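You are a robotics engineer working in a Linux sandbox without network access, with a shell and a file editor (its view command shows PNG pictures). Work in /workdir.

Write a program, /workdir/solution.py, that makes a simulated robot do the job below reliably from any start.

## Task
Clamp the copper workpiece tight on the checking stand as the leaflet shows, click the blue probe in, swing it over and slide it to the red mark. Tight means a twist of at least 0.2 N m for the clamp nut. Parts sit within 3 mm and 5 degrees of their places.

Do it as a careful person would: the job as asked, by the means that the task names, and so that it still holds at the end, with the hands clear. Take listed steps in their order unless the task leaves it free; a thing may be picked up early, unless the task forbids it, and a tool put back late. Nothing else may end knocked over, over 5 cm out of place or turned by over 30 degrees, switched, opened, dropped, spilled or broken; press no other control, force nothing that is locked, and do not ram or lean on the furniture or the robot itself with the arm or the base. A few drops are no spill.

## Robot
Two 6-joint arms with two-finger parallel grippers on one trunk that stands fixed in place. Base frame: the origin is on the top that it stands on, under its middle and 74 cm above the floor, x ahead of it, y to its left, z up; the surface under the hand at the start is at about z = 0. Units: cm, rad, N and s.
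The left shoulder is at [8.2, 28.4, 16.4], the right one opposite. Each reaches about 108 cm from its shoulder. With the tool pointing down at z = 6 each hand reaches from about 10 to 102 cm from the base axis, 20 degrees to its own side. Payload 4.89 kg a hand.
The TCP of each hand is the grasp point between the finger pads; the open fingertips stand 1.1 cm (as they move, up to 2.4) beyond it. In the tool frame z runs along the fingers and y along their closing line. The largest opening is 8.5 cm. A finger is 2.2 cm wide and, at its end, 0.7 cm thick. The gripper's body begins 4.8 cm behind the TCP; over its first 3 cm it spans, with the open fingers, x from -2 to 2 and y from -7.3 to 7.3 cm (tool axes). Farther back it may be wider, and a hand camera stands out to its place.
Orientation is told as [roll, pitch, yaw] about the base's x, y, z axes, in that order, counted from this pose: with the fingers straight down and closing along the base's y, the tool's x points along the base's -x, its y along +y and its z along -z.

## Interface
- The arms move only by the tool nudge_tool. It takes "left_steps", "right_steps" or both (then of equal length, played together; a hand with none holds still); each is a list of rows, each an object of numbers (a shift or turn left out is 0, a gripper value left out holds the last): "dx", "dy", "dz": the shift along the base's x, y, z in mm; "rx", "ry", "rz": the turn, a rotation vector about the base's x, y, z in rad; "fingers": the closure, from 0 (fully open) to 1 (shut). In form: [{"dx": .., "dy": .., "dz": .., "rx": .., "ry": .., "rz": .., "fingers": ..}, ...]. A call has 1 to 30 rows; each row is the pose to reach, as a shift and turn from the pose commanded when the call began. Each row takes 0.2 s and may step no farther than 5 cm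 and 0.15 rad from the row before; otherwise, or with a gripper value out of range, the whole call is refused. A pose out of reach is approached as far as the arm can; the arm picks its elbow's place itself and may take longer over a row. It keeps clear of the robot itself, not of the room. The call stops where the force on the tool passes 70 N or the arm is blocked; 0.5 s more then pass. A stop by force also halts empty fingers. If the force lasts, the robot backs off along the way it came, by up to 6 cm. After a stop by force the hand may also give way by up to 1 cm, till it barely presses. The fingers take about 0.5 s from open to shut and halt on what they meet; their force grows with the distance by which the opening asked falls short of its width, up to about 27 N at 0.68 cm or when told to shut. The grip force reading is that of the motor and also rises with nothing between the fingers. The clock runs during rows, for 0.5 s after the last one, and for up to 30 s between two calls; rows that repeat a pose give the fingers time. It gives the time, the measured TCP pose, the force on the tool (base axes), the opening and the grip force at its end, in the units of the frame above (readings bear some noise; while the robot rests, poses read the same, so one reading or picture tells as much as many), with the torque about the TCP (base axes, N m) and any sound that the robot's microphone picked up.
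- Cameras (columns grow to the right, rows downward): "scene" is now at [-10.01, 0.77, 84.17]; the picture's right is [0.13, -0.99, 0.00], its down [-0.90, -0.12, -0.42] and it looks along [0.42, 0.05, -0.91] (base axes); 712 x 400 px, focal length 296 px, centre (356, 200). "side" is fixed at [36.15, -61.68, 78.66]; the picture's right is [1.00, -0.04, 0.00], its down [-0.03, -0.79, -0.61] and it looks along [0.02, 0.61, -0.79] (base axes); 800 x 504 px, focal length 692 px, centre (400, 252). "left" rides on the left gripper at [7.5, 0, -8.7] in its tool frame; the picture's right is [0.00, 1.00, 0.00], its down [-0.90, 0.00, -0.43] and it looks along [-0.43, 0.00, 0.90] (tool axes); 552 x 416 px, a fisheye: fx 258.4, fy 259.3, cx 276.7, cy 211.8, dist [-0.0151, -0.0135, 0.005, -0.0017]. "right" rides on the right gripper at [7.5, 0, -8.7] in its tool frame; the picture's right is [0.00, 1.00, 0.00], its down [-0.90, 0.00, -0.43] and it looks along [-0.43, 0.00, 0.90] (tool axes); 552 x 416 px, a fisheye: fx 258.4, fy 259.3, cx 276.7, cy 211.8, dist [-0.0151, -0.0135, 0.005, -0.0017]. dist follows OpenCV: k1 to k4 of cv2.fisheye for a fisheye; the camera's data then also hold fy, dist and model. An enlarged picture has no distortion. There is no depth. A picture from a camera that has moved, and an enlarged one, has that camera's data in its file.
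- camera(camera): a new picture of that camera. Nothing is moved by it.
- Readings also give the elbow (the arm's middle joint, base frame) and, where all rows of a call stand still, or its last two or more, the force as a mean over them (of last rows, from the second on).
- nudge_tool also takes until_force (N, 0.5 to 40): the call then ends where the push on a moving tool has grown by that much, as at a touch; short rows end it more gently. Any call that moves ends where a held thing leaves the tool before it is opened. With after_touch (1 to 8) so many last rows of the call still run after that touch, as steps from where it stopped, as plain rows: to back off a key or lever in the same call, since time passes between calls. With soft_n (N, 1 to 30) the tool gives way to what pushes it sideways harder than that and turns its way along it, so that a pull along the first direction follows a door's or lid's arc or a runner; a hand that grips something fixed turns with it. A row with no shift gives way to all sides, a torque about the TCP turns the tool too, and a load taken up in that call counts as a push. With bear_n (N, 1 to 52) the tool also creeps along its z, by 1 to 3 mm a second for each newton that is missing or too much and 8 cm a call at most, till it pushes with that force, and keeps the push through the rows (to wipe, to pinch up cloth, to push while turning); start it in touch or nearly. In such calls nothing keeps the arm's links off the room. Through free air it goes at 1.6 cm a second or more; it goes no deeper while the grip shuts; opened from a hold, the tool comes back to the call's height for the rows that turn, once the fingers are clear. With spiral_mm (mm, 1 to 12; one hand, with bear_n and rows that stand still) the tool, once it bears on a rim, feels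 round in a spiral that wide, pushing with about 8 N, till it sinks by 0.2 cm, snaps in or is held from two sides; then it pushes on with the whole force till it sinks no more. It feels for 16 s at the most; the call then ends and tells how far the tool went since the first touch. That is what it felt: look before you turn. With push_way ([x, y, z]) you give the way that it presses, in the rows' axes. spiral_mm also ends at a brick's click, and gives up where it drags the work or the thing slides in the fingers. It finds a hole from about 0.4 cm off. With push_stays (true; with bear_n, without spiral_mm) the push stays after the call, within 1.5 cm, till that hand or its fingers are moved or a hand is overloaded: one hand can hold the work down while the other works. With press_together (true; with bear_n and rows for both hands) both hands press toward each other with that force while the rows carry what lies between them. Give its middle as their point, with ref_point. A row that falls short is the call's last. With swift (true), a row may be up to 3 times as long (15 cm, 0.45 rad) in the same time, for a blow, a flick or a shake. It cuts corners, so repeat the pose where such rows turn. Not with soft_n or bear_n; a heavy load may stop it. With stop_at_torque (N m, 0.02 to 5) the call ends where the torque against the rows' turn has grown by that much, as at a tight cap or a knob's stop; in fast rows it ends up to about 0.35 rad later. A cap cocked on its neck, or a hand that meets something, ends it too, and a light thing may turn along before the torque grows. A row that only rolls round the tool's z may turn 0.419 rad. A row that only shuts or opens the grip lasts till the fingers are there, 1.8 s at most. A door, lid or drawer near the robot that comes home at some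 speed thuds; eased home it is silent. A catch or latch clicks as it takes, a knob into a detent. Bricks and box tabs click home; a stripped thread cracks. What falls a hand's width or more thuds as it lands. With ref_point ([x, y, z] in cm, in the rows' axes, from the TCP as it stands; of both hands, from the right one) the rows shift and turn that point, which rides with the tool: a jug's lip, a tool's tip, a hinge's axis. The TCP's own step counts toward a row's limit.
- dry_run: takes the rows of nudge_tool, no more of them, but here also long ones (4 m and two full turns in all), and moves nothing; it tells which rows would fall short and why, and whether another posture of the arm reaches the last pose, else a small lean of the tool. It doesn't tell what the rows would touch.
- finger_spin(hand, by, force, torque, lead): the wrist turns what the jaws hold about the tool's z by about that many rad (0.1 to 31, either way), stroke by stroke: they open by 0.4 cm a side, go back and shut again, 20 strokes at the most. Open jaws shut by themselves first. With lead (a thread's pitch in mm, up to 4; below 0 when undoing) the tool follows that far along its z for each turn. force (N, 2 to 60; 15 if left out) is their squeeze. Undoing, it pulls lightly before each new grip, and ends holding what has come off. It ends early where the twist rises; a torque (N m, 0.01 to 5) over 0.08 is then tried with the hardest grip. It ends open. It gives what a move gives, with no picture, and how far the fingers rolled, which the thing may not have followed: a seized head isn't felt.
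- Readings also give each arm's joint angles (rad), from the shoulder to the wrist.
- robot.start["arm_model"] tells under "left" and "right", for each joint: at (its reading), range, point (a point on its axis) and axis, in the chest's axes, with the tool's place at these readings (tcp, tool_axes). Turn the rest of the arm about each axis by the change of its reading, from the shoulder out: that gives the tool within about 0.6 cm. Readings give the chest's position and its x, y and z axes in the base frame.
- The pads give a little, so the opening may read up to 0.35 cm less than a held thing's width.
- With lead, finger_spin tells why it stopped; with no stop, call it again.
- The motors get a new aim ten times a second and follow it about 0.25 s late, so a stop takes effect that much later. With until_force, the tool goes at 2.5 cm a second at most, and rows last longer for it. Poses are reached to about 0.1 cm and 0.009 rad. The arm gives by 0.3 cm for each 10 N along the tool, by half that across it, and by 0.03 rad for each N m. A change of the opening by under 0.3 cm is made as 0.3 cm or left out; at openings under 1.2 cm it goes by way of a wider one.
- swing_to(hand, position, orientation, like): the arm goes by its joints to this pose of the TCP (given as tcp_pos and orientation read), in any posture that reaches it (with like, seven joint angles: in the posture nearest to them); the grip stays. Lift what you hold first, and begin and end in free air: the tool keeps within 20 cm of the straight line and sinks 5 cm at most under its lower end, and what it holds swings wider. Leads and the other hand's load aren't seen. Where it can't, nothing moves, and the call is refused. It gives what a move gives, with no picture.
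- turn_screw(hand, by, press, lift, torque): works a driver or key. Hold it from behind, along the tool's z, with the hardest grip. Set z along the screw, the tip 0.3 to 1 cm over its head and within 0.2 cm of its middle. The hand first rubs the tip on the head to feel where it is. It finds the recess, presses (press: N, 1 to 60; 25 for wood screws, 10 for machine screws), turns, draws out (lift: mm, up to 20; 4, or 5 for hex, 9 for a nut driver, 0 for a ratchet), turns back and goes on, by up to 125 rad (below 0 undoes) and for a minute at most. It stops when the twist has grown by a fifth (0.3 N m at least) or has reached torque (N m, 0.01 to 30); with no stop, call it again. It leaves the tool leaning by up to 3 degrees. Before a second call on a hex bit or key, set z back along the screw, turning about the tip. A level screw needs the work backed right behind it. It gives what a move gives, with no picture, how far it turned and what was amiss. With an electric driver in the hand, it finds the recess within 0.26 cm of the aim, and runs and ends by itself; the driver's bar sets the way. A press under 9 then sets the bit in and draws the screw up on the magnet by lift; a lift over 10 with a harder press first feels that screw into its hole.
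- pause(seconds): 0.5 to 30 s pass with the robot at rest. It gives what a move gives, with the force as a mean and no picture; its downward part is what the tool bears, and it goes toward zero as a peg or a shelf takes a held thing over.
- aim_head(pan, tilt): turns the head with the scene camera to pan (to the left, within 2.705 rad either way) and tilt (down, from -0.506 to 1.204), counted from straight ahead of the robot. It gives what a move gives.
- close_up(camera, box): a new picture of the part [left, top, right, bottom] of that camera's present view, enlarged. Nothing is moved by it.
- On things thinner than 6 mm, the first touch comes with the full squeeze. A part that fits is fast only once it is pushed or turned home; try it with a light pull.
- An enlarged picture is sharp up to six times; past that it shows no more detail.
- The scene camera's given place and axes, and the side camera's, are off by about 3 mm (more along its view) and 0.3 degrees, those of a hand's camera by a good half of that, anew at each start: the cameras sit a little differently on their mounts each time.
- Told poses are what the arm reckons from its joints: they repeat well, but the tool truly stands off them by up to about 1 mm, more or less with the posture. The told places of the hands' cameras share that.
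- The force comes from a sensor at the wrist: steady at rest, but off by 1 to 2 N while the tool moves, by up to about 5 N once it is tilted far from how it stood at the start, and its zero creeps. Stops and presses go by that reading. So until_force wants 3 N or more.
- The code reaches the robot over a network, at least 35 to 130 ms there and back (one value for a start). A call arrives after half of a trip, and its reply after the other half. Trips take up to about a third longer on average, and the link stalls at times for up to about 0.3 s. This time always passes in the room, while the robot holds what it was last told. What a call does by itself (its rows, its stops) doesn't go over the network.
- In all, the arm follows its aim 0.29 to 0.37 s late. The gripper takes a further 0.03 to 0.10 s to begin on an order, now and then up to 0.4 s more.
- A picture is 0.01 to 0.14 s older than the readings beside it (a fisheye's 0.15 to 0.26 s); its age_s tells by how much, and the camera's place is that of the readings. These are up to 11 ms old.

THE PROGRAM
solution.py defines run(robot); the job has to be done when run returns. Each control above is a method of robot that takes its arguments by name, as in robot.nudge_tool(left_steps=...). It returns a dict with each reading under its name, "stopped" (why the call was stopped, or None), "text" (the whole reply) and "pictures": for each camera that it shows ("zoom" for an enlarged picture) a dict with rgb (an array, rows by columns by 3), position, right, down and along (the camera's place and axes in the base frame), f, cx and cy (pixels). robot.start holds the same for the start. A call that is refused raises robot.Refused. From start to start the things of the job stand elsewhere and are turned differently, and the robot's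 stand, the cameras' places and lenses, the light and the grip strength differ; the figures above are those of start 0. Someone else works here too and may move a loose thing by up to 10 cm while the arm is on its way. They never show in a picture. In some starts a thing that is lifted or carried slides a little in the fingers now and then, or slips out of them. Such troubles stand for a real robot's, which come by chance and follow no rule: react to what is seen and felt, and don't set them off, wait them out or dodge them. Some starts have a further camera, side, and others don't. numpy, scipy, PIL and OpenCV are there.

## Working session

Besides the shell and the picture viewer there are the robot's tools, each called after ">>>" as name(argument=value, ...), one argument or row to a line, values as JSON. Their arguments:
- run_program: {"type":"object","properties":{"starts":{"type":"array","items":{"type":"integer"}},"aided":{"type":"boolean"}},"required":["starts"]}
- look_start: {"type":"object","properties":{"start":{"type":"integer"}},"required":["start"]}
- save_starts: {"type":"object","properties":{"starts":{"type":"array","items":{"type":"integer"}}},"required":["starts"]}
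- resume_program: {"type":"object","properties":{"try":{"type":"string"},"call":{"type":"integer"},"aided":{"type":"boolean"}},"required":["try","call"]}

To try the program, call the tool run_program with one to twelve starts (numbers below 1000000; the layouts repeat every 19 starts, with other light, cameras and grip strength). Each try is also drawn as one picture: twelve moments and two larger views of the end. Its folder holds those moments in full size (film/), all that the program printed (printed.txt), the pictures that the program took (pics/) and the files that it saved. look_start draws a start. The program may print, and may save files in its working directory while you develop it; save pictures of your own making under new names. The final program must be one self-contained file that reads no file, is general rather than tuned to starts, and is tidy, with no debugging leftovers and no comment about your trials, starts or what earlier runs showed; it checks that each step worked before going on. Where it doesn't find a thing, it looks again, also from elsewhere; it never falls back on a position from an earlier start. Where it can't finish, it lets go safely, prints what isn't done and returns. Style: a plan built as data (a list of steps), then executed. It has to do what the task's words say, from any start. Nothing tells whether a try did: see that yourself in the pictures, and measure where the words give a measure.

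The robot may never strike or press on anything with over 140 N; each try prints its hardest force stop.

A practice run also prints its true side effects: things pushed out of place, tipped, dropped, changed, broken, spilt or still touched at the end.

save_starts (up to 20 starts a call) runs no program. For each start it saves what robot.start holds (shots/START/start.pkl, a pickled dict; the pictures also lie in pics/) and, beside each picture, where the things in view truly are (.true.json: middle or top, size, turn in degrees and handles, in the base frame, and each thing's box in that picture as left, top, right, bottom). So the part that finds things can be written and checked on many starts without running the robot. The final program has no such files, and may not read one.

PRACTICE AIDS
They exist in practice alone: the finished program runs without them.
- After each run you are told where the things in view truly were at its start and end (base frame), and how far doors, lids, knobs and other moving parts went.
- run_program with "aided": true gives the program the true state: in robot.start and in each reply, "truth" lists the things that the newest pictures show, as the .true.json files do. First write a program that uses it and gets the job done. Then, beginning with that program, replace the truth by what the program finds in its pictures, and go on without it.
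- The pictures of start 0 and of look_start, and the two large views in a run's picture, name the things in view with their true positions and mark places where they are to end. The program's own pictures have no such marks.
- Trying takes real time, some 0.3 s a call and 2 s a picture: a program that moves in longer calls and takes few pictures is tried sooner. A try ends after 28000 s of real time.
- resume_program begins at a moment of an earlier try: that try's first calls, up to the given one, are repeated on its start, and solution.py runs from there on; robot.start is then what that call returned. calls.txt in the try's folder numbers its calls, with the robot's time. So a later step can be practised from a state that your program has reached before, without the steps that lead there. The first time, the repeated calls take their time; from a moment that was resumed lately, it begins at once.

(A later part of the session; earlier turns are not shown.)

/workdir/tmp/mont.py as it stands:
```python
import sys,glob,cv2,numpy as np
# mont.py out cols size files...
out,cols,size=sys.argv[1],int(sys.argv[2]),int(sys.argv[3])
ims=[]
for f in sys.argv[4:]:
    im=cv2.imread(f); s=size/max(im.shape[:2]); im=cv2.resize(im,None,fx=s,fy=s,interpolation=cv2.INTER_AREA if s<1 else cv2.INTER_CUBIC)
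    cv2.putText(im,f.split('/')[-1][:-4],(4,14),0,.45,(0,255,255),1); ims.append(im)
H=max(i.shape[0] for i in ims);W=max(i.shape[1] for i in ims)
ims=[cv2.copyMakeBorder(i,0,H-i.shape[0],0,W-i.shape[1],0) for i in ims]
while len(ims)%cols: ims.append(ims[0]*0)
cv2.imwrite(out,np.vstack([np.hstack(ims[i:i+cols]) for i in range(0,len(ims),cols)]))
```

```bash
cd /workdir; ls runs/026_start19 runs/026_start19/pics | head -80
```

```text
runs/026_start19:
calls.txt
film
film.png
pics
printed.txt
solution.py
truth.json

runs/026_start19/pics:
000_left.json
000_left.png
000_right.json
000_right.png
000_scene.json
000_scene.png
000_side.json
000_side.png
008_scene.json
008_scene.png
009_zoom.json
009_zoom.png
010_zoom.json
010_zoom.png
011_zoom.json
011_zoom.png
012_zoom.json
012_zoom.png
013_zoom.json
013_zoom.png
014_zoom.json
014_zoom.png
015_zoom.json
015_zoom.png
022_zoom.json
022_zoom.png
026_zoom.json
026_zoom.png
030_zoom.json
030_zoom.png
033_zoom.json
033_zoom.png
043_zoom.json
043_zoom.png
050_zoom.json
050_zoom.png
057_zoom.json
057_zoom.png
066_zoom.json
066_zoom.png
069_zoom.json
069_zoom.png
073_zoom.json
073_zoom.png
077_zoom.json
077_zoom.png
082_zoom.json
082_zoom.png
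090_zoom.json
090_zoom.png
097_zoom.json
097_zoom.png
104_zoom.json
104_zoom.png
```

```bash
cd /workdir; python - <<'EOF'
import cv2,glob,numpy as np
f=sorted(glob.glob('runs/026_start25/pics/*.png'))[4:12]
im=[cv2.imread(x) for x in f]
print([i.shape for i in im])
im=[cv2.resize(i,(712,400)) for i in im]
cv2.imwrite('tmp/m.png',np.vstack([np.hstack(im[i:i+2]) for i in range(0,8,2)]))
EOF
python tmp/mont.py tmp/m2.png 4 400 $(ls runs/026_start25/pics/*.png | tail -n +13)
```

```text
[(400, 712, 3), (400, 712, 3), (400, 712, 3), (400, 712, 3), (400, 712, 3), (400, 712, 3), (400, 712, 3), (400, 712, 3)]
```

View /workdir/tmp/m.png

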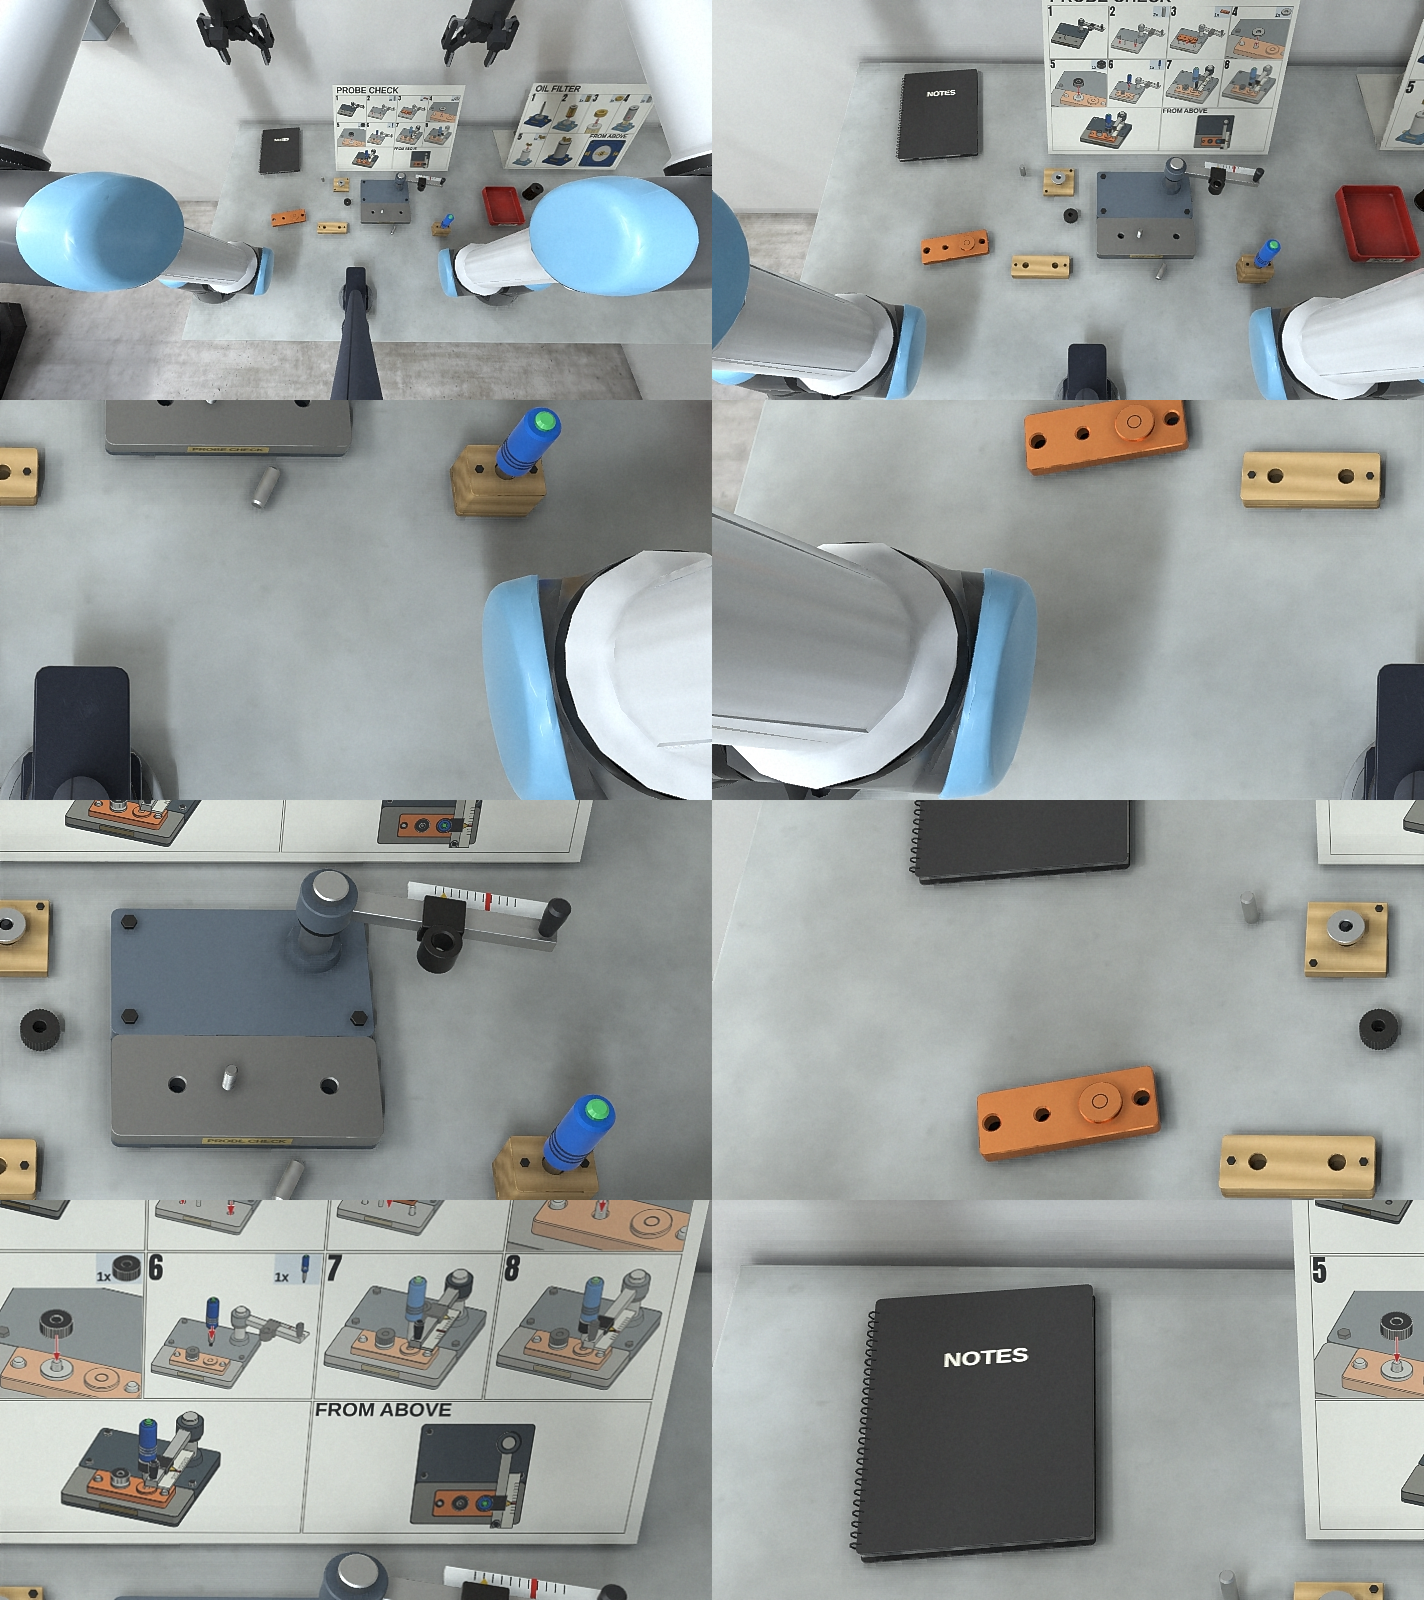

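View /workdir/tmp/m2.png

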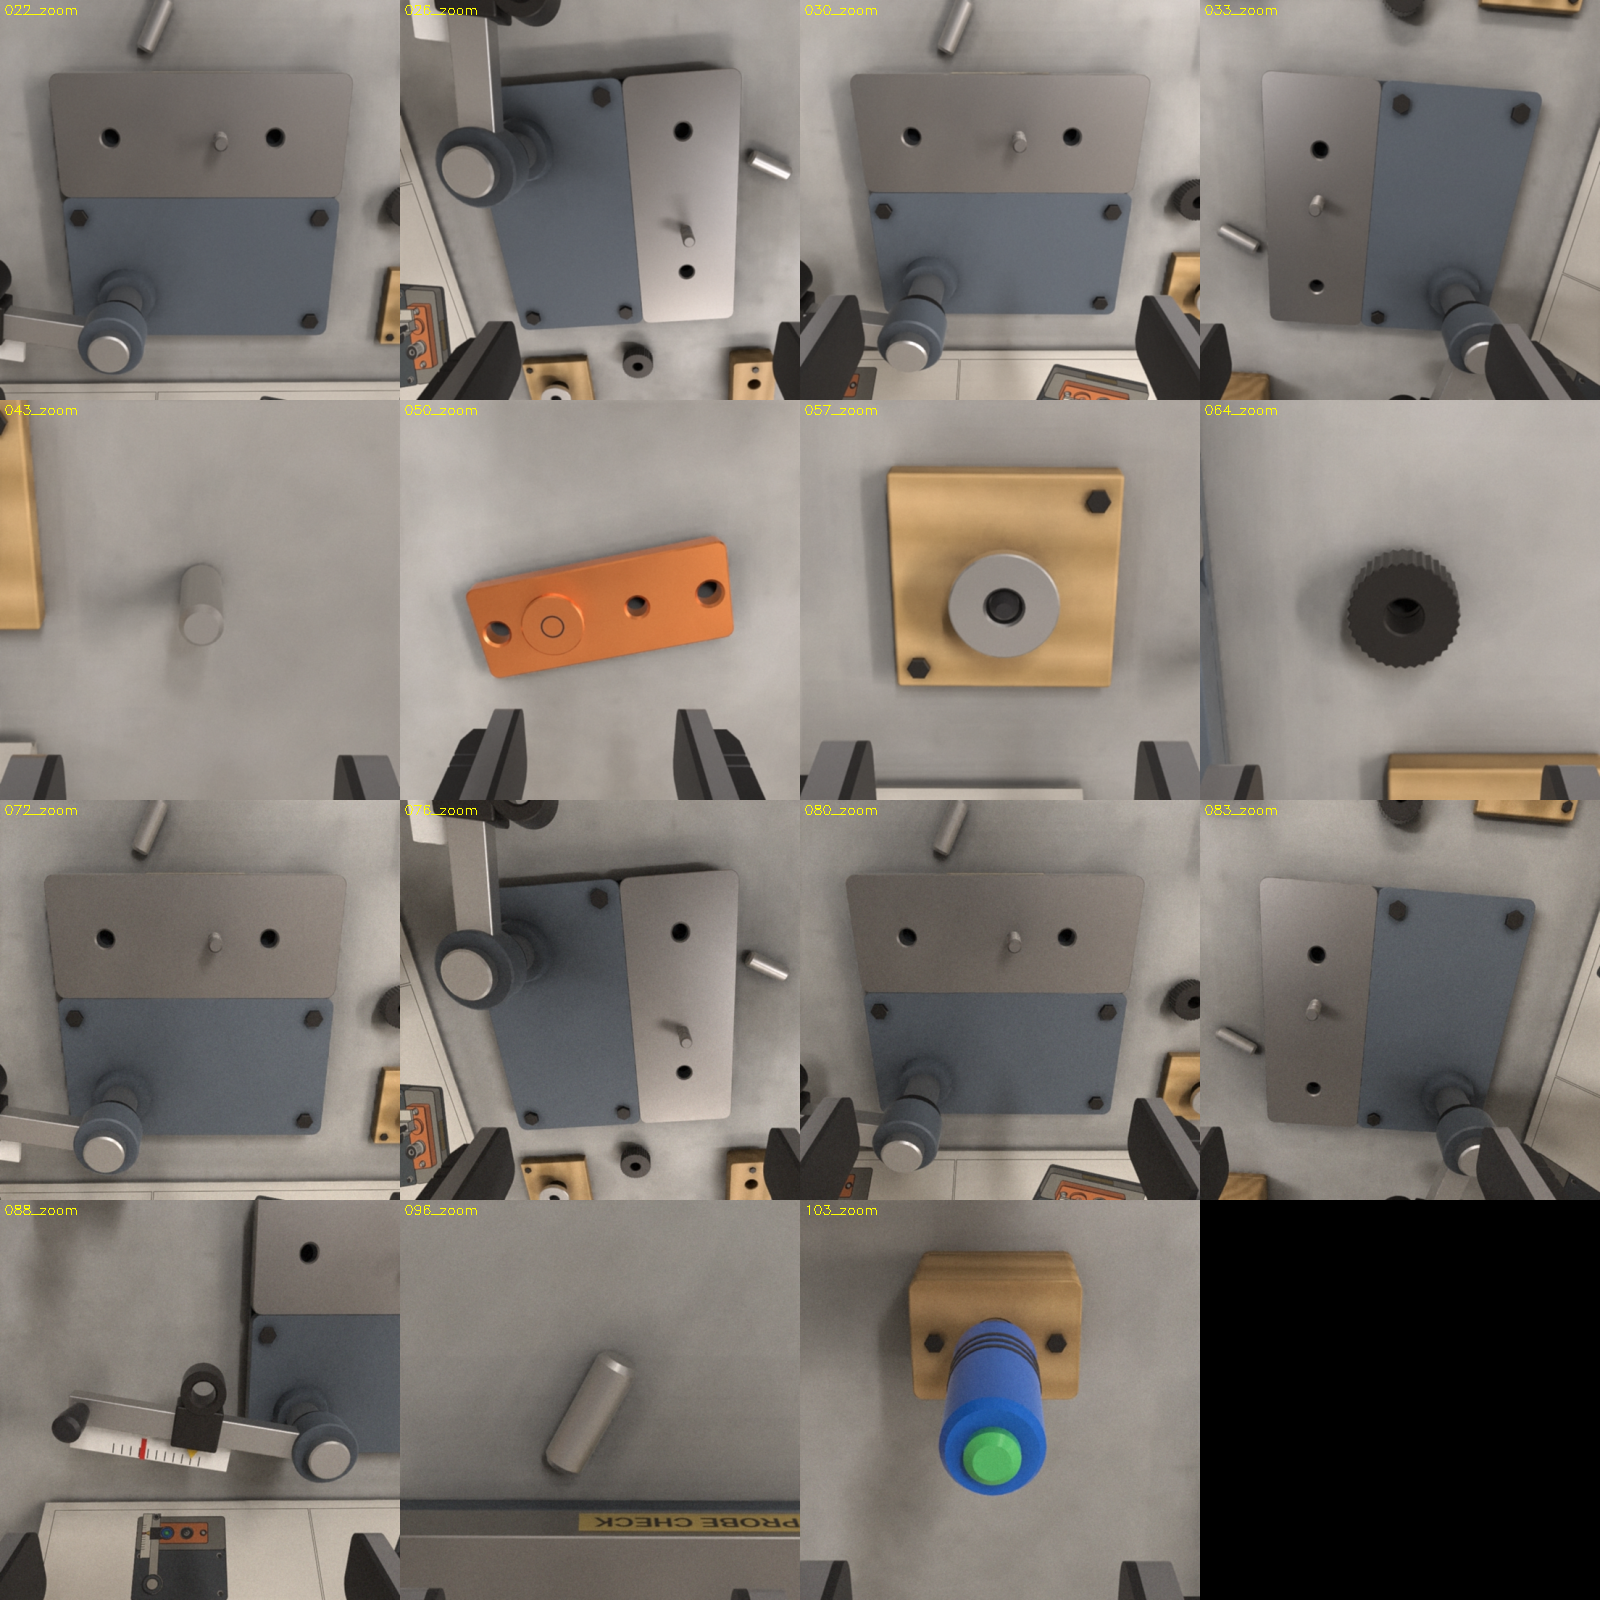

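>>> run_program(
  starts=[20,21,23,26,27,28,29,30,32,34,35,37],
  aided=true,
)

```text
start 20: the program ran to its end; ended at 104 s after 91 calls; force stops 0; side effects: none; picture: runs/027_start20/film.png
truly, at the start (base frame, cm): locating pin middle [15.1, -9.7, 1.5], turned 178.0 degrees; locating pin middle [22.9, -2.1, 1.5], turned -150.0 degrees; copper test workpiece middle [17.3, 6.2, 0.8], turned -111.0 degrees; clamp washer middle [44.5, 5.5, 2.1], turned -90.0 degrees; clamp nut middle [36.4, 17.6, 0.8], turned -95.0 degrees; gauging probe middle [27.0, -28.0, 6.6], turned -90.0 degrees; swing arm middle [42.3, -20.3, 8.0], turned to 80.0 degrees (shut 0.0, open 80.0); probe slide middle [40.9, -21.8, 7.9], slid to 0.0 (shut 0.0, open 4.2); probe leaflet middle [60.6, -5.5, 13.3], turned -88.0 degrees; notebook middle [60.0, 30.0, 0.7], turned -84.0 degrees
truly, at the end (base frame, cm): locating pin middle [15.1, -9.7, 1.5], turned 178.0 degrees; locating pin middle [22.9, -2.1, 1.5], turned -150.0 degrees; copper test workpiece middle [17.3, 6.2, 0.8], turned -111.0 degrees; clamp washer middle [44.5, 5.5, 2.1], turned -90.0 degrees; clamp nut middle [36.4, 17.6, 0.8], turned -95.0 degrees; gauging probe middle [27.0, -28.0, 6.6], turned -90.0 degrees; clogged element middle [41.0, -62.0, 2.8], turned -90.0 degrees; scrap tray middle [36.0, -50.8, 1.5], turned -90.0 degrees; new element middle [31.0, -62.0, 2.8], turned -90.0 degrees; probe slide middle [40.9, -21.8, 7.9], slid to 0.0 (shut 0.0, open 4.2); swing arm middle [42.3, -20.3, 8.0], turned to 80.0 degrees (shut 0.0, open 80.0); filter leaflet middle [61.9, -77.0, 13.3], turned -90.0 degrees; notebook middle [60.0, 30.0, 0.7], turned -84.0 degrees
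truly, parts that move: swing arm turns from 0 (shut) to 80 (open) degrees: 80 at the start, 80 to 80 on the way, 80 at the end; probe slide slides from 0 (shut) to 42 (open) mm: 0 at the start, 0 to 0 on the way, 0 at the end

start 21: the program ran to its end; ended at 101 s after 85 calls; force stops 0; side effects: none; picture: runs/027_start21/film.png
truly, at the start (base frame, cm): locating pin middle [20.2, -3.2, 1.5], turned 68.0 degrees; locating pin middle [29.3, -16.7, 1.5], turned 95.0 degrees; copper test workpiece middle [18.5, 14.2, 0.8], turned -24.0 degrees; clamp washer middle [44.5, 10.5, 2.1], turned -90.0 degrees; clamp nut middle [48.1, 20.5, 0.8], turned -152.0 degrees; gauging probe middle [27.0, -23.0, 6.6], turned -90.0 degrees; probe leaflet middle [57.9, -11.9, 13.3], turned -88.0 degrees; swing arm middle [42.3, -15.3, 8.0], turned to 80.0 degrees (shut 0.0, open 80.0); probe slide middle [40.9, -16.8, 7.9], slid to 0.0 (shut 0.0, open 4.2); notebook middle [60.0, 35.0, 0.7], turned -84.0 degrees
truly, at the end (base frame, cm): locating pin middle [20.2, -3.2, 1.5], turned 68.0 degrees; locating pin middle [29.3, -16.7, 1.5], turned 95.0 degrees; copper test workpiece middle [18.5, 14.2, 0.8], turned -24.0 degrees; clamp washer middle [44.5, 10.5, 2.1], turned -90.0 degrees; clamp nut middle [48.1, 20.5, 0.8], turned -152.0 degrees; gauging probe middle [27.0, -23.0, 6.6], turned -90.0 degrees; clogged element middle [41.0, -57.0, 2.8], turned -90.0 degrees; scrap tray middle [36.0, -45.8, 1.5], turned -90.0 degrees; new element middle [31.0, -57.0, 2.8], turned -90.0 degrees; filter leaflet middle [61.9, -72.0, 13.3], turned -90.0 degrees; notebook middle [60.0, 35.0, 0.7], turned -84.0 degrees; probe slide middle [40.9, -16.8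, 7.9], slid to 0.0 (shut 0.0, open 4.2)
truly, parts that move: swing arm turns from 0 (shut) to 80 (open) degrees: 80 at the start, 80 to 80 on the way, 80 at the end; probe slide slides from 0 (shut) to 42 (open) mm: 0 at the start, 0 to 0 on the way, 0 at the end

start 23: the program ran to its end; ended at 97 s after 91 calls; force stops 0; side effects: none; picture: runs/027_start23/film.png
truly, at the start (base frame, cm): locating pin middle [26.1, -9.7, 1.5], turned 64.0 degrees; locating pin middle [41.1, 7.8, 1.5], turned -87.0 degrees; copper test workpiece middle [12.3, 8.2, 0.8], turned 45.0 degrees; clamp washer middle [44.5, 10.5, 2.1], turned -90.0 degrees; clamp nut middle [21.0, 1.5, 0.8], turned 89.0 degrees; gauging probe middle [27.0, -23.0, 6.6], turned -90.0 degrees; probe leaflet middle [60.4, -14.8, 13.3], turned -96.0 degrees; swing arm middle [42.3, -15.3, 8.0], turned to 80.0 degrees (shut 0.0, open 80.0); probe slide middle [40.9, -16.8, 7.9], slid to 0.0 (shut 0.0, open 4.2); notebook middle [60.0, 35.0, 0.7], turned -84.0 degrees; scrap tray middle [36.0, -45.8, 1.5], turned -90.0 degrees
truly, at the end (base frame, cm): locating pin middle [26.1, -9.7, 1.5], turned 64.0 degrees; locating pin middle [41.1, 7.8, 1.5], turned -87.0 degrees; copper test workpiece middle [12.3, 8.2, 0.8], turned 45.0 degrees; clamp washer middle [44.5, 10.5, 2.1], turned -90.0 degrees; clamp nut middle [21.0, 1.5, 0.8], turned 89.0 degrees; gauging probe middle [27.0, -23.0, 6.6], turned -90.0 degrees; clogged element middle [41.0, -57.0, 2.8], turned -90.0 degrees; new element middle [31.0, -57.0, 2.8], turned -90.0 degrees; scrap tray middle [36.0, -45.8, 1.5], turned -90.0 degrees; filter leaflet middle [61.9, -72.0, 13.3], turned -90.0 degrees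; notebook middle [60.0, 35.0, 0.7], turned -84.0 degrees
truly, parts that move: swing arm turns from 0 (shut) to 80 (open) degrees: 80 at the start, 80 to 80 on the way, 80 at the end; probe slide slides from 0 (shut) to 42 (open) mm: 0 at the start, 0 to 0 on the way, 0 at the end

start 26: the program ran to its end; ended at 106 s after 91 calls; force stops 0; side effects: none; picture: runs/027_start26/film.png
truly, at the start (base frame, cm): locating pin middle [25.8, 21.8, 1.5], turned -112.0 degrees; locating pin middle [44.2, 16.4, 1.5], turned 36.0 degrees; copper test workpiece middle [19.9, -13.2, 0.8], turned -49.0 degrees; clamp washer middle [44.5, 10.5, 2.1], turned -90.0 degrees; clamp nut middle [10.0, -1.2, 0.8], turned 76.0 degrees; gauging probe middle [27.0, -23.0, 6.6], turned -90.0 degrees; probe leaflet middle [58.2, 1.3, 13.3], turned -91.0 degrees; notebook middle [60.0, 35.0, 0.7], turned -84.0 degrees; swing arm middle [42.3, -15.3, 8.0], turned to 80.0 degrees (shut 0.0, open 80.0); probe slide middle [40.9, -16.8, 7.9], slid to 0.0 (shut 0.0, open 4.2)
truly, at the end (base frame, cm): locating pin middle [25.8, 21.8, 1.5], turned -112.0 degrees; locating pin middle [44.2, 16.4, 1.5], turned 36.0 degrees; copper test workpiece middle [19.9, -13.2, 0.8], turned -49.0 degrees; clamp washer middle [44.5, 10.5, 2.1], turned -90.0 degrees; clamp nut middle [10.0, -1.2, 0.8], turned 76.0 degrees; gauging probe middle [27.0, -23.0, 6.6], turned -90.0 degrees; clogged element middle [41.0, -57.0, 2.8], turned -90.0 degrees; new element middle [31.0, -57.0, 2.8], turned -90.0 degrees; scrap tray middle [36.0, -45.8, 1.5], turned -90.0 degrees; filter leaflet middle [61.9, -72.0, 13.3], turned -90.0 degrees; notebook middle [60.0, 35.0,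 0.7], turned -84.0 degrees; probe slide middle [40.9, -16.8, 7.9], slid to 0.0 (shut 0.0, open 4.2)
truly, parts that move: swing arm turns from 0 (shut) to 80 (open) degrees: 80 at the start, 80 to 80 on the way, 80 at the end; probe slide slides from 0 (shut) to 42 (open) mm: 0 at the start, 0 to 0 on the way, 0 at the end

start 27: the program ran to its end; ended at 96 s after 85 calls; force stops 0; side effects: none; picture: runs/027_start27/film.png
truly, at the start (base frame, cm): locating pin middle [56.7, 18.7, 1.5], turned -136.0 degrees; locating pin middle [37.2, -22.4, 1.5], turned -1.0 degrees; copper test workpiece middle [15.7, 2.0, 0.8], turned -165.0 degrees; clamp washer middle [44.5, 5.5, 2.1], turned -90.0 degrees; clamp nut middle [26.2, -4.7, 0.8], turned 55.0 degrees; gauging probe middle [27.0, -28.0, 6.6], turned -90.0 degrees; notebook middle [60.0, 30.0, 0.7], turned -84.0 degrees; swing arm middle [42.3, -20.3, 8.0], turned to 80.0 degrees (shut 0.0, open 80.0); probe leaflet middle [60.7, -8.4, 13.3], turned -93.0 degrees; probe slide middle [40.9, -21.8, 7.9], slid to 0.0 (shut 0.0, open 4.2)
truly, at the end (base frame, cm): locating pin middle [56.7, 18.7, 1.5], turned -136.0 degrees; locating pin middle [37.2, -22.4, 1.5], turned -1.0 degrees; copper test workpiece middle [15.7, 2.0, 0.8], turned -165.0 degrees; clamp washer middle [44.5, 5.5, 2.1], turned -90.0 degrees; clamp nut middle [26.2, -4.7, 0.8], turned 55.0 degrees; gauging probe middle [27.0, -28.0, 6.6], turned -90.0 degrees; clogged element middle [41.0, -62.0, 2.8], turned -90.0 degrees; scrap tray middle [36.0, -50.8, 1.5], turned -90.0 degrees; new element middle [31.0, -62.0, 2.8], turned -90.0 degrees; probe slide middle [40.9, -21.8, 7.9], slid to 0.0 (shut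 0.0, open 4.2); swing arm middle [42.3, -20.3, 8.0], turned to 80.0 degrees (shut 0.0, open 80.0); filter leaflet middle [61.9, -77.0, 13.3], turned -90.0 degrees; notebook middle [60.0, 30.0, 0.7], turned -84.0 degrees
truly, parts that move: swing arm turns from 0 (shut) to 80 (open) degrees: 80 at the start, 80 to 80 on the way, 80 at the end; probe slide slides from 0 (shut) to 42 (open) mm: 0 at the start, 0 to 0 on the way, 0 at the end

start 28: the program ran to its end; ended at 102 s after 91 calls; force stops 0; side effects: none; picture: runs/027_start28/film.png
truly, at the start (base frame, cm): locating pin middle [29.5, -20.8, 1.5], turned -46.0 degrees; locating pin middle [23.1, -6.2, 1.5], turned 158.0 degrees; copper test workpiece middle [26.1, 17.3, 0.8], turned -26.0 degrees; clamp washer middle [44.5, 5.5, 2.1], turned -90.0 degrees; clamp nut middle [34.4, 1.0, 0.8], turned 109.0 degrees; gauging probe middle [27.0, -28.0, 6.6], turned -90.0 degrees; probe leaflet middle [59.6, -2.6, 13.3], turned -97.0 degrees; probe slide middle [40.9, -21.8, 7.9], slid to 0.0 (shut 0.0, open 4.2); swing arm middle [42.3, -20.3, 8.0], turned to 80.0 degrees (shut 0.0, open 80.0); notebook middle [60.0, 30.0, 0.7], turned -84.0 degrees; scrap tray middle [36.0, -50.8, 1.5], turned -90.0 degrees; clogged element middle [41.0, -62.0, 2.8], turned -90.0 degrees
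truly, at the end (base frame, cm): locating pin middle [29.5, -20.8, 1.5], turned -46.0 degrees; locating pin middle [23.1, -6.2, 1.5], turned 158.0 degrees; copper test workpiece middle [26.1, 17.3, 0.8], turned -26.0 degrees; clamp washer middle [44.5, 5.5, 2.1], turned -90.0 degrees; clamp nut middle [34.4, 1.0, 0.8], turned 109.0 degrees; gauging probe middle [27.0, -28.0, 6.6], turned -90.0 degrees; clogged element middle [41.0, -62.0, 2.8], turned -90.0 degrees; scrap tray middle [36.0, -50.8, 1.5], turned -90.0 degrees; new element middle [31.0, -62.0, 2.8], turned -90.0 degrees; probe slide middle [40.9, -21.8, 7.9], slid to 0.0 (shut 0.0, open 4.2); swing arm middle [42.3, -20.3, 8.0], turned to 80.0 degrees (shut 0.0, open 80.0); filter leaflet middle [61.9, -77.0, 13.3], turned -90.0 degrees; notebook middle [60.0, 30.0, 0.7], turned -84.0 degrees
truly, parts that move: probe slide slides from 0 (shut) to 42 (open) mm: 0 at the start, 0 to 0 on the way, 0 at the end; swing arm turns from 0 (shut) to 80 (open) degrees: 80 at the start, 80 to 80 on the way, 80 at the end

start 29: the program ran to its end; ended at 102 s after 91 calls; force stops 0; side effects: none; picture: runs/027_start29/film.png
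truly, at the start (base frame, cm): locating pin middle [16.8, -8.7, 1.5], turned 10.0 degrees; locating pin middle [22.1, 11.3, 1.5], turned 126.0 degrees; copper test workpiece middle [24.7, -10.0, 0.8], turned 78.0 degrees; clamp washer middle [44.5, 10.5, 2.1], turned -90.0 degrees; clamp nut middle [44.3, 5.4, 0.8], turned -70.0 degrees; gauging probe middle [27.0, -23.0, 6.6], turned -90.0 degrees; probe leaflet middle [59.2, -17.6, 13.3], turned -91.0 degrees; probe slide middle [40.9, -16.8, 7.9], slid to 0.0 (shut 0.0, open 4.2); swing arm middle [42.3, -15.3, 8.0], turned to 80.0 degrees (shut 0.0, open 80.0); notebook middle [60.0, 35.0, 0.7], turned -84.0 degrees; scrap tray middle [36.0, -45.8, 1.5], turned -90.0 degrees
truly, at the end (base frame, cm): locating pin middle [16.8, -8.7, 1.5], turned 10.0 degrees; locating pin middle [22.1, 11.3, 1.5], turned 126.0 degrees; copper test workpiece middle [24.7, -10.0, 0.8], turned 78.0 degrees; clamp washer middle [44.5, 10.5, 2.1], turned -90.0 degrees; clamp nut middle [44.3, 5.4, 0.8], turned -70.0 degrees; gauging probe middle [27.0, -23.0, 6.6], turned -90.0 degrees; clogged element middle [41.0, -57.0, 2.8], turned -90.0 degrees; new element middle [31.0, -57.0, 2.8], turned -90.0 degrees; scrap tray middle [36.0, -45.8, 1.5], turned -90.0 degrees; filter leaflet middle [61.9, -72.0, 13.3], turned -90.0 degrees; notebook middle [60.0, 35.0, 0.7], turned -84.0 degrees
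truly, parts that move: probe slide slides from 0 (shut) to 42 (open) mm: 0 at the start, 0 to 0 on the way, 0 at the end; swing arm turns from 0 (shut) to 80 (open) degrees: 80 at the start, 80 to 80 on the way, 80 at the end

start 30: the program ran to its end; ended at 103 s after 91 calls; force stops 0; side effects: none; picture: runs/027_start30/film.png
truly, at the start (base frame, cm): locating pin middle [25.0, 12.6, 1.5], turned -58.0 degrees; locating pin middle [34.3, 6.6, 1.5], turned -180.0 degrees; copper test workpiece middle [21.4, 24.6, 0.8], turned -65.0 degrees; clamp washer middle [44.5, 10.5, 2.1], turned -90.0 degrees; clamp nut middle [30.5, 7.4, 0.8], turned -81.0 degrees; gauging probe middle [27.0, -23.0, 6.6], turned -90.0 degrees; probe leaflet middle [61.0, -12.6, 13.3], turned -86.0 degrees; swing arm middle [42.3, -15.3, 8.0], turned to 80.0 degrees (shut 0.0, open 80.0); probe slide middle [40.9, -16.8, 7.9], slid to 0.0 (shut 0.0, open 4.2); notebook middle [60.0, 35.0, 0.7], turned -84.0 degrees
truly, at the end (base frame, cm): locating pin middle [25.0, 12.6, 1.5], turned -58.0 degrees; locating pin middle [34.3, 6.6, 1.5], turned -180.0 degrees; copper test workpiece middle [21.4, 24.6, 0.8], turned -65.0 degrees; clamp washer middle [44.5, 10.5, 2.1], turned -90.0 degrees; clamp nut middle [30.5, 7.4, 0.8], turned -81.0 degrees; gauging probe middle [27.0, -23.0, 6.6], turned -90.0 degrees; clogged element middle [41.0, -57.0, 2.8], turned -90.0 degrees; new element middle [31.0, -57.0, 2.8], turned -90.0 degrees; scrap tray middle [36.0, -45.8, 1.5], turned -90.0 degrees; filter leaflet middle [61.9, -72.0, 13.3], turned -90.0 degrees; notebook middle [60.0, 35.0, 0.7], turned -84.0 degrees
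truly, parts that move: swing arm turns from 0 (shut) to 80 (open) degrees: 80 at the start, 80 to 80 on the way, 80 at the end; probe slide slides from 0 (shut) to 42 (open) mm: 0 at the start, 0 to 0 on the way, 0 at the end

start 32: the program ran to its end; ended at 97 s after 87 calls; force stops 0; side effects: none; picture: runs/027_start32/film.png
truly, at the start (base frame, cm): locating pin middle [23.3, -18.2, 1.5], turned 140.0 degrees; locating pin middle [37.7, -3.1, 1.5], turned 153.0 degrees; copper test workpiece middle [33.5, 23.0, 0.8], turned -12.0 degrees; clamp washer middle [34.5, 15.5, 2.1], turned -90.0 degrees; clamp nut middle [24.4, 32.9, 0.8], turned 78.0 degrees; gauging probe middle [17.0, -18.0, 6.6], turned -90.0 degrees; probe leaflet middle [52.5, -0.2, 13.3], turned -91.0 degrees; swing arm middle [32.3, -10.3, 8.0], turned to 80.0 degrees (shut 0.0, open 80.0); probe slide middle [30.9, -11.8, 7.9], slid to 0.0 (shut 0.0, open 4.2); notebook middle [50.0, 40.0, 0.7], turned -84.0 degrees
truly, at the end (base frame, cm): locating pin middle [23.3, -18.2, 1.5], turned 140.0 degrees; locating pin middle [37.7, -3.1, 1.5], turned 153.0 degrees; copper test workpiece middle [33.5, 23.0, 0.8], turned -12.0 degrees; clamp washer middle [34.5, 15.5, 2.1], turned -90.0 degrees; clamp nut middle [24.4, 32.9, 0.8], turned 78.0 degrees; gauging probe middle [17.0, -18.0, 6.6], turned -90.0 degrees; filter leaflet middle [51.9, -67.0, 13.3], turned -90.0 degrees; clogged element middle [31.0, -52.0, 2.8], turned -90.0 degrees; notebook middle [50.0, 40.0, 0.7], turned -84.0 degrees; new element middle [21.0, -52.0, 2.8], turned -90.0 degrees; scrap tray middle [26.0, -40.8, 1.5], turned -90.0 degrees
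truly, parts that move: swing arm turns from 0 (shut) to 80 (open) degrees: 80 at the start, 80 to 80 on the way, 80 at the end; probe slide slides from 0 (shut) to 42 (open) mm: 0 at the start, 0 to 0 on the way, 0 at the end

start 34: the program ran to its end; ended at 106 s after 91 calls; force stops 0; side effects: none; picture: runs/027_start34/film.png
truly, at the start (base frame, cm): locating pin middle [47.0, 18.1, 1.5], turned 130.0 degrees; locating pin middle [24.4, 17.7, 1.5], turned -65.0 degrees; copper test workpiece middle [16.1, 2.7, 0.8], turned 145.0 degrees; clamp washer middle [39.5, 5.5, 2.1], turned -90.0 degrees; clamp nut middle [38.1, 0.5, 0.8], turned 117.0 degrees; gauging probe middle [22.0, -28.0, 6.6], turned -90.0 degrees; probe leaflet middle [56.9, -11.0, 13.3], turned -90.0 degrees; swing arm middle [37.3, -20.3, 8.0], turned to 80.0 degrees (shut 0.0, open 80.0); probe slide middle [35.9, -21.8, 7.9], slid to 0.0 (shut 0.0, open 4.2); notebook middle [55.0, 30.0, 0.7], turned -84.0 degrees
truly, at the end (base frame, cm): locating pin middle [47.0, 18.1, 1.5], turned 130.0 degrees; locating pin middle [24.4, 17.7, 1.5], turned -65.0 degrees; copper test workpiece middle [16.1, 2.7, 0.8], turned 145.0 degrees; clamp washer middle [39.5, 5.5, 2.1], turned -90.0 degrees; clamp nut middle [38.1, 0.5, 0.8], turned 117.0 degrees; gauging probe middle [22.0, -28.0, 6.6], turned -90.0 degrees; clogged element middle [36.0, -62.0, 2.8], turned -90.0 degrees; scrap tray middle [31.0, -50.8, 1.5], turned -90.0 degrees; filter leaflet middle [56.9, -77.0, 13.3], turned -90.0 degrees; new element middle [26.0, -62.0, 2.8], turned -90.0 degrees; probe slide middle [35.9, -21.8, 7.9], slid to 0.0 (shut 0.0, open 4.2); swing arm middle [37.3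, -20.3, 8.0], turned to 80.0 degrees (shut 0.0, open 80.0); notebook middle [55.0, 30.0, 0.7], turned -84.0 degrees
truly, parts that move: swing arm turns from 0 (shut) to 80 (open) degrees: 80 at the start, 80 to 80 on the way, 80 at the end; probe slide slides from 0 (shut) to 42 (open) mm: 0 at the start, 0 to 0 on the way, 0 at the end

start 35: the program ran to its end; ended at 95 s after 85 calls; force stops 0; side effects: none; picture: runs/027_start35/film.png
truly, at the start (base frame, cm): locating pin middle [21.8, 13.9, 1.5], turned -20.0 degrees; locating pin middle [49.5, -6.5, 1.5], turned 167.0 degrees; copper test workpiece middle [12.1, 13.4, 0.8], turned -29.0 degrees; clamp washer middle [44.5, 10.5, 2.1], turned -90.0 degrees; clamp nut middle [44.5, 19.1, 0.8], turned 22.0 degrees; gauging probe middle [27.0, -23.0, 6.6], turned -90.0 degrees; probe leaflet middle [61.9, -8.9, 13.3], turned -91.0 degrees; swing arm middle [42.3, -15.3, 8.0], turned to 80.0 degrees (shut 0.0, open 80.0); probe slide middle [40.9, -16.8, 7.9], slid to 0.0 (shut 0.0, open 4.2); notebook middle [60.0, 35.0, 0.7], turned -84.0 degrees
truly, at the end (base frame, cm): locating pin middle [21.8, 13.9, 1.5], turned -20.0 degrees; locating pin middle [49.5, -6.5, 1.5], turned 167.0 degrees; copper test workpiece middle [12.1, 13.4, 0.8], turned -29.0 degrees; clamp washer middle [44.5, 10.5, 2.1], turned -90.0 degrees; clamp nut middle [44.5, 19.1, 0.8], turned 22.0 degrees; gauging probe middle [27.0, -23.0, 6.6], turned -90.0 degrees; clogged element middle [41.0, -57.0, 2.8], turned -90.0 degrees; new element middle [31.0, -57.0, 2.8], turned -90.0 degrees; scrap tray middle [36.0, -45.8, 1.5], turned -90.0 degrees; filter leaflet middle [61.9, -72.0, 13.3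], turned -90.0 degrees; notebook middle [60.0, 35.0, 0.7], turned -84.0 degrees; probe slide middle [40.9, -16.8, 7.9], slid to 0.0 (shut 0.0, open 4.2)
truly, parts that move: swing arm turns from 0 (shut) to 80 (open) degrees: 80 at the start, 80 to 80 on the way, 80 at the end; probe slide slides from 0 (shut) to 42 (open) mm: 0 at the start, 0 to 0 on the way, 0 at the end

start 37: the program ran to its end; ended at 101 s after 91 calls; force stops 0; side effects: none; picture: runs/027_start37/film.png
truly, at the start (base frame, cm): locating pin middle [42.8, 19.0, 1.5], turned -2.0 degrees; locating pin middle [13.8, -17.8, 1.5], turned -48.0 degrees; copper test workpiece middle [9.1, 17.5, 0.8], turned 87.0 degrees; clamp washer middle [39.5, 5.5, 2.1], turned -90.0 degrees; clamp nut middle [19.1, -5.3, 0.8], turned 45.0 degrees; gauging probe middle [22.0, -28.0, 6.6], turned -90.0 degrees; probe leaflet middle [56.4, -3.3, 13.3], turned -91.0 degrees; swing arm middle [37.3, -20.3, 8.0], turned to 80.0 degrees (shut 0.0, open 80.0); probe slide middle [35.9, -21.8, 7.9], slid to 0.0 (shut 0.0, open 4.2); notebook middle [55.0, 30.0, 0.7], turned -84.0 degrees
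truly, at the end (base frame, cm): locating pin middle [42.8, 19.0, 1.5], turned -2.0 degrees; locating pin middle [13.8, -17.8, 1.5], turned -48.0 degrees; copper test workpiece middle [9.1, 17.5, 0.8], turned 87.0 degrees; clamp washer middle [39.5, 5.5, 2.1], turned -90.0 degrees; clamp nut middle [19.1, -5.3, 0.8], turned 45.0 degrees; gauging probe middle [22.0, -28.0, 6.6], turned -90.0 degrees; clogged element middle [36.0, -62.0, 2.8], turned -90.0 degrees; scrap tray middle [31.0, -50.8, 1.5], turned -90.0 degrees; filter leaflet middle [56.9, -77.0, 13.3], turned -90.0 degrees; new element middle [26.0, -62.0, 2.8], turned -90.0 degrees; probe slide middle [35.9, -21.8, 7.9], slid to 0.0 (shut 0.0, open 4.2); swing arm middle [37.3, -20.3, 8.0], turned to 80.0 degrees (shut 0.0, open 80.0); notebook middle [55.0, 30.0, 0.7], turned -84.0 degrees
truly, parts that move: swing arm turns from 0 (shut) to 80 (open) degrees: 80 at the start, 80 to 80 on the way, 80 at the end; probe slide slides from 0 (shut) to 42 (open) mm: 0 at the start, 0 to 0 on the way, 0 at the end
```

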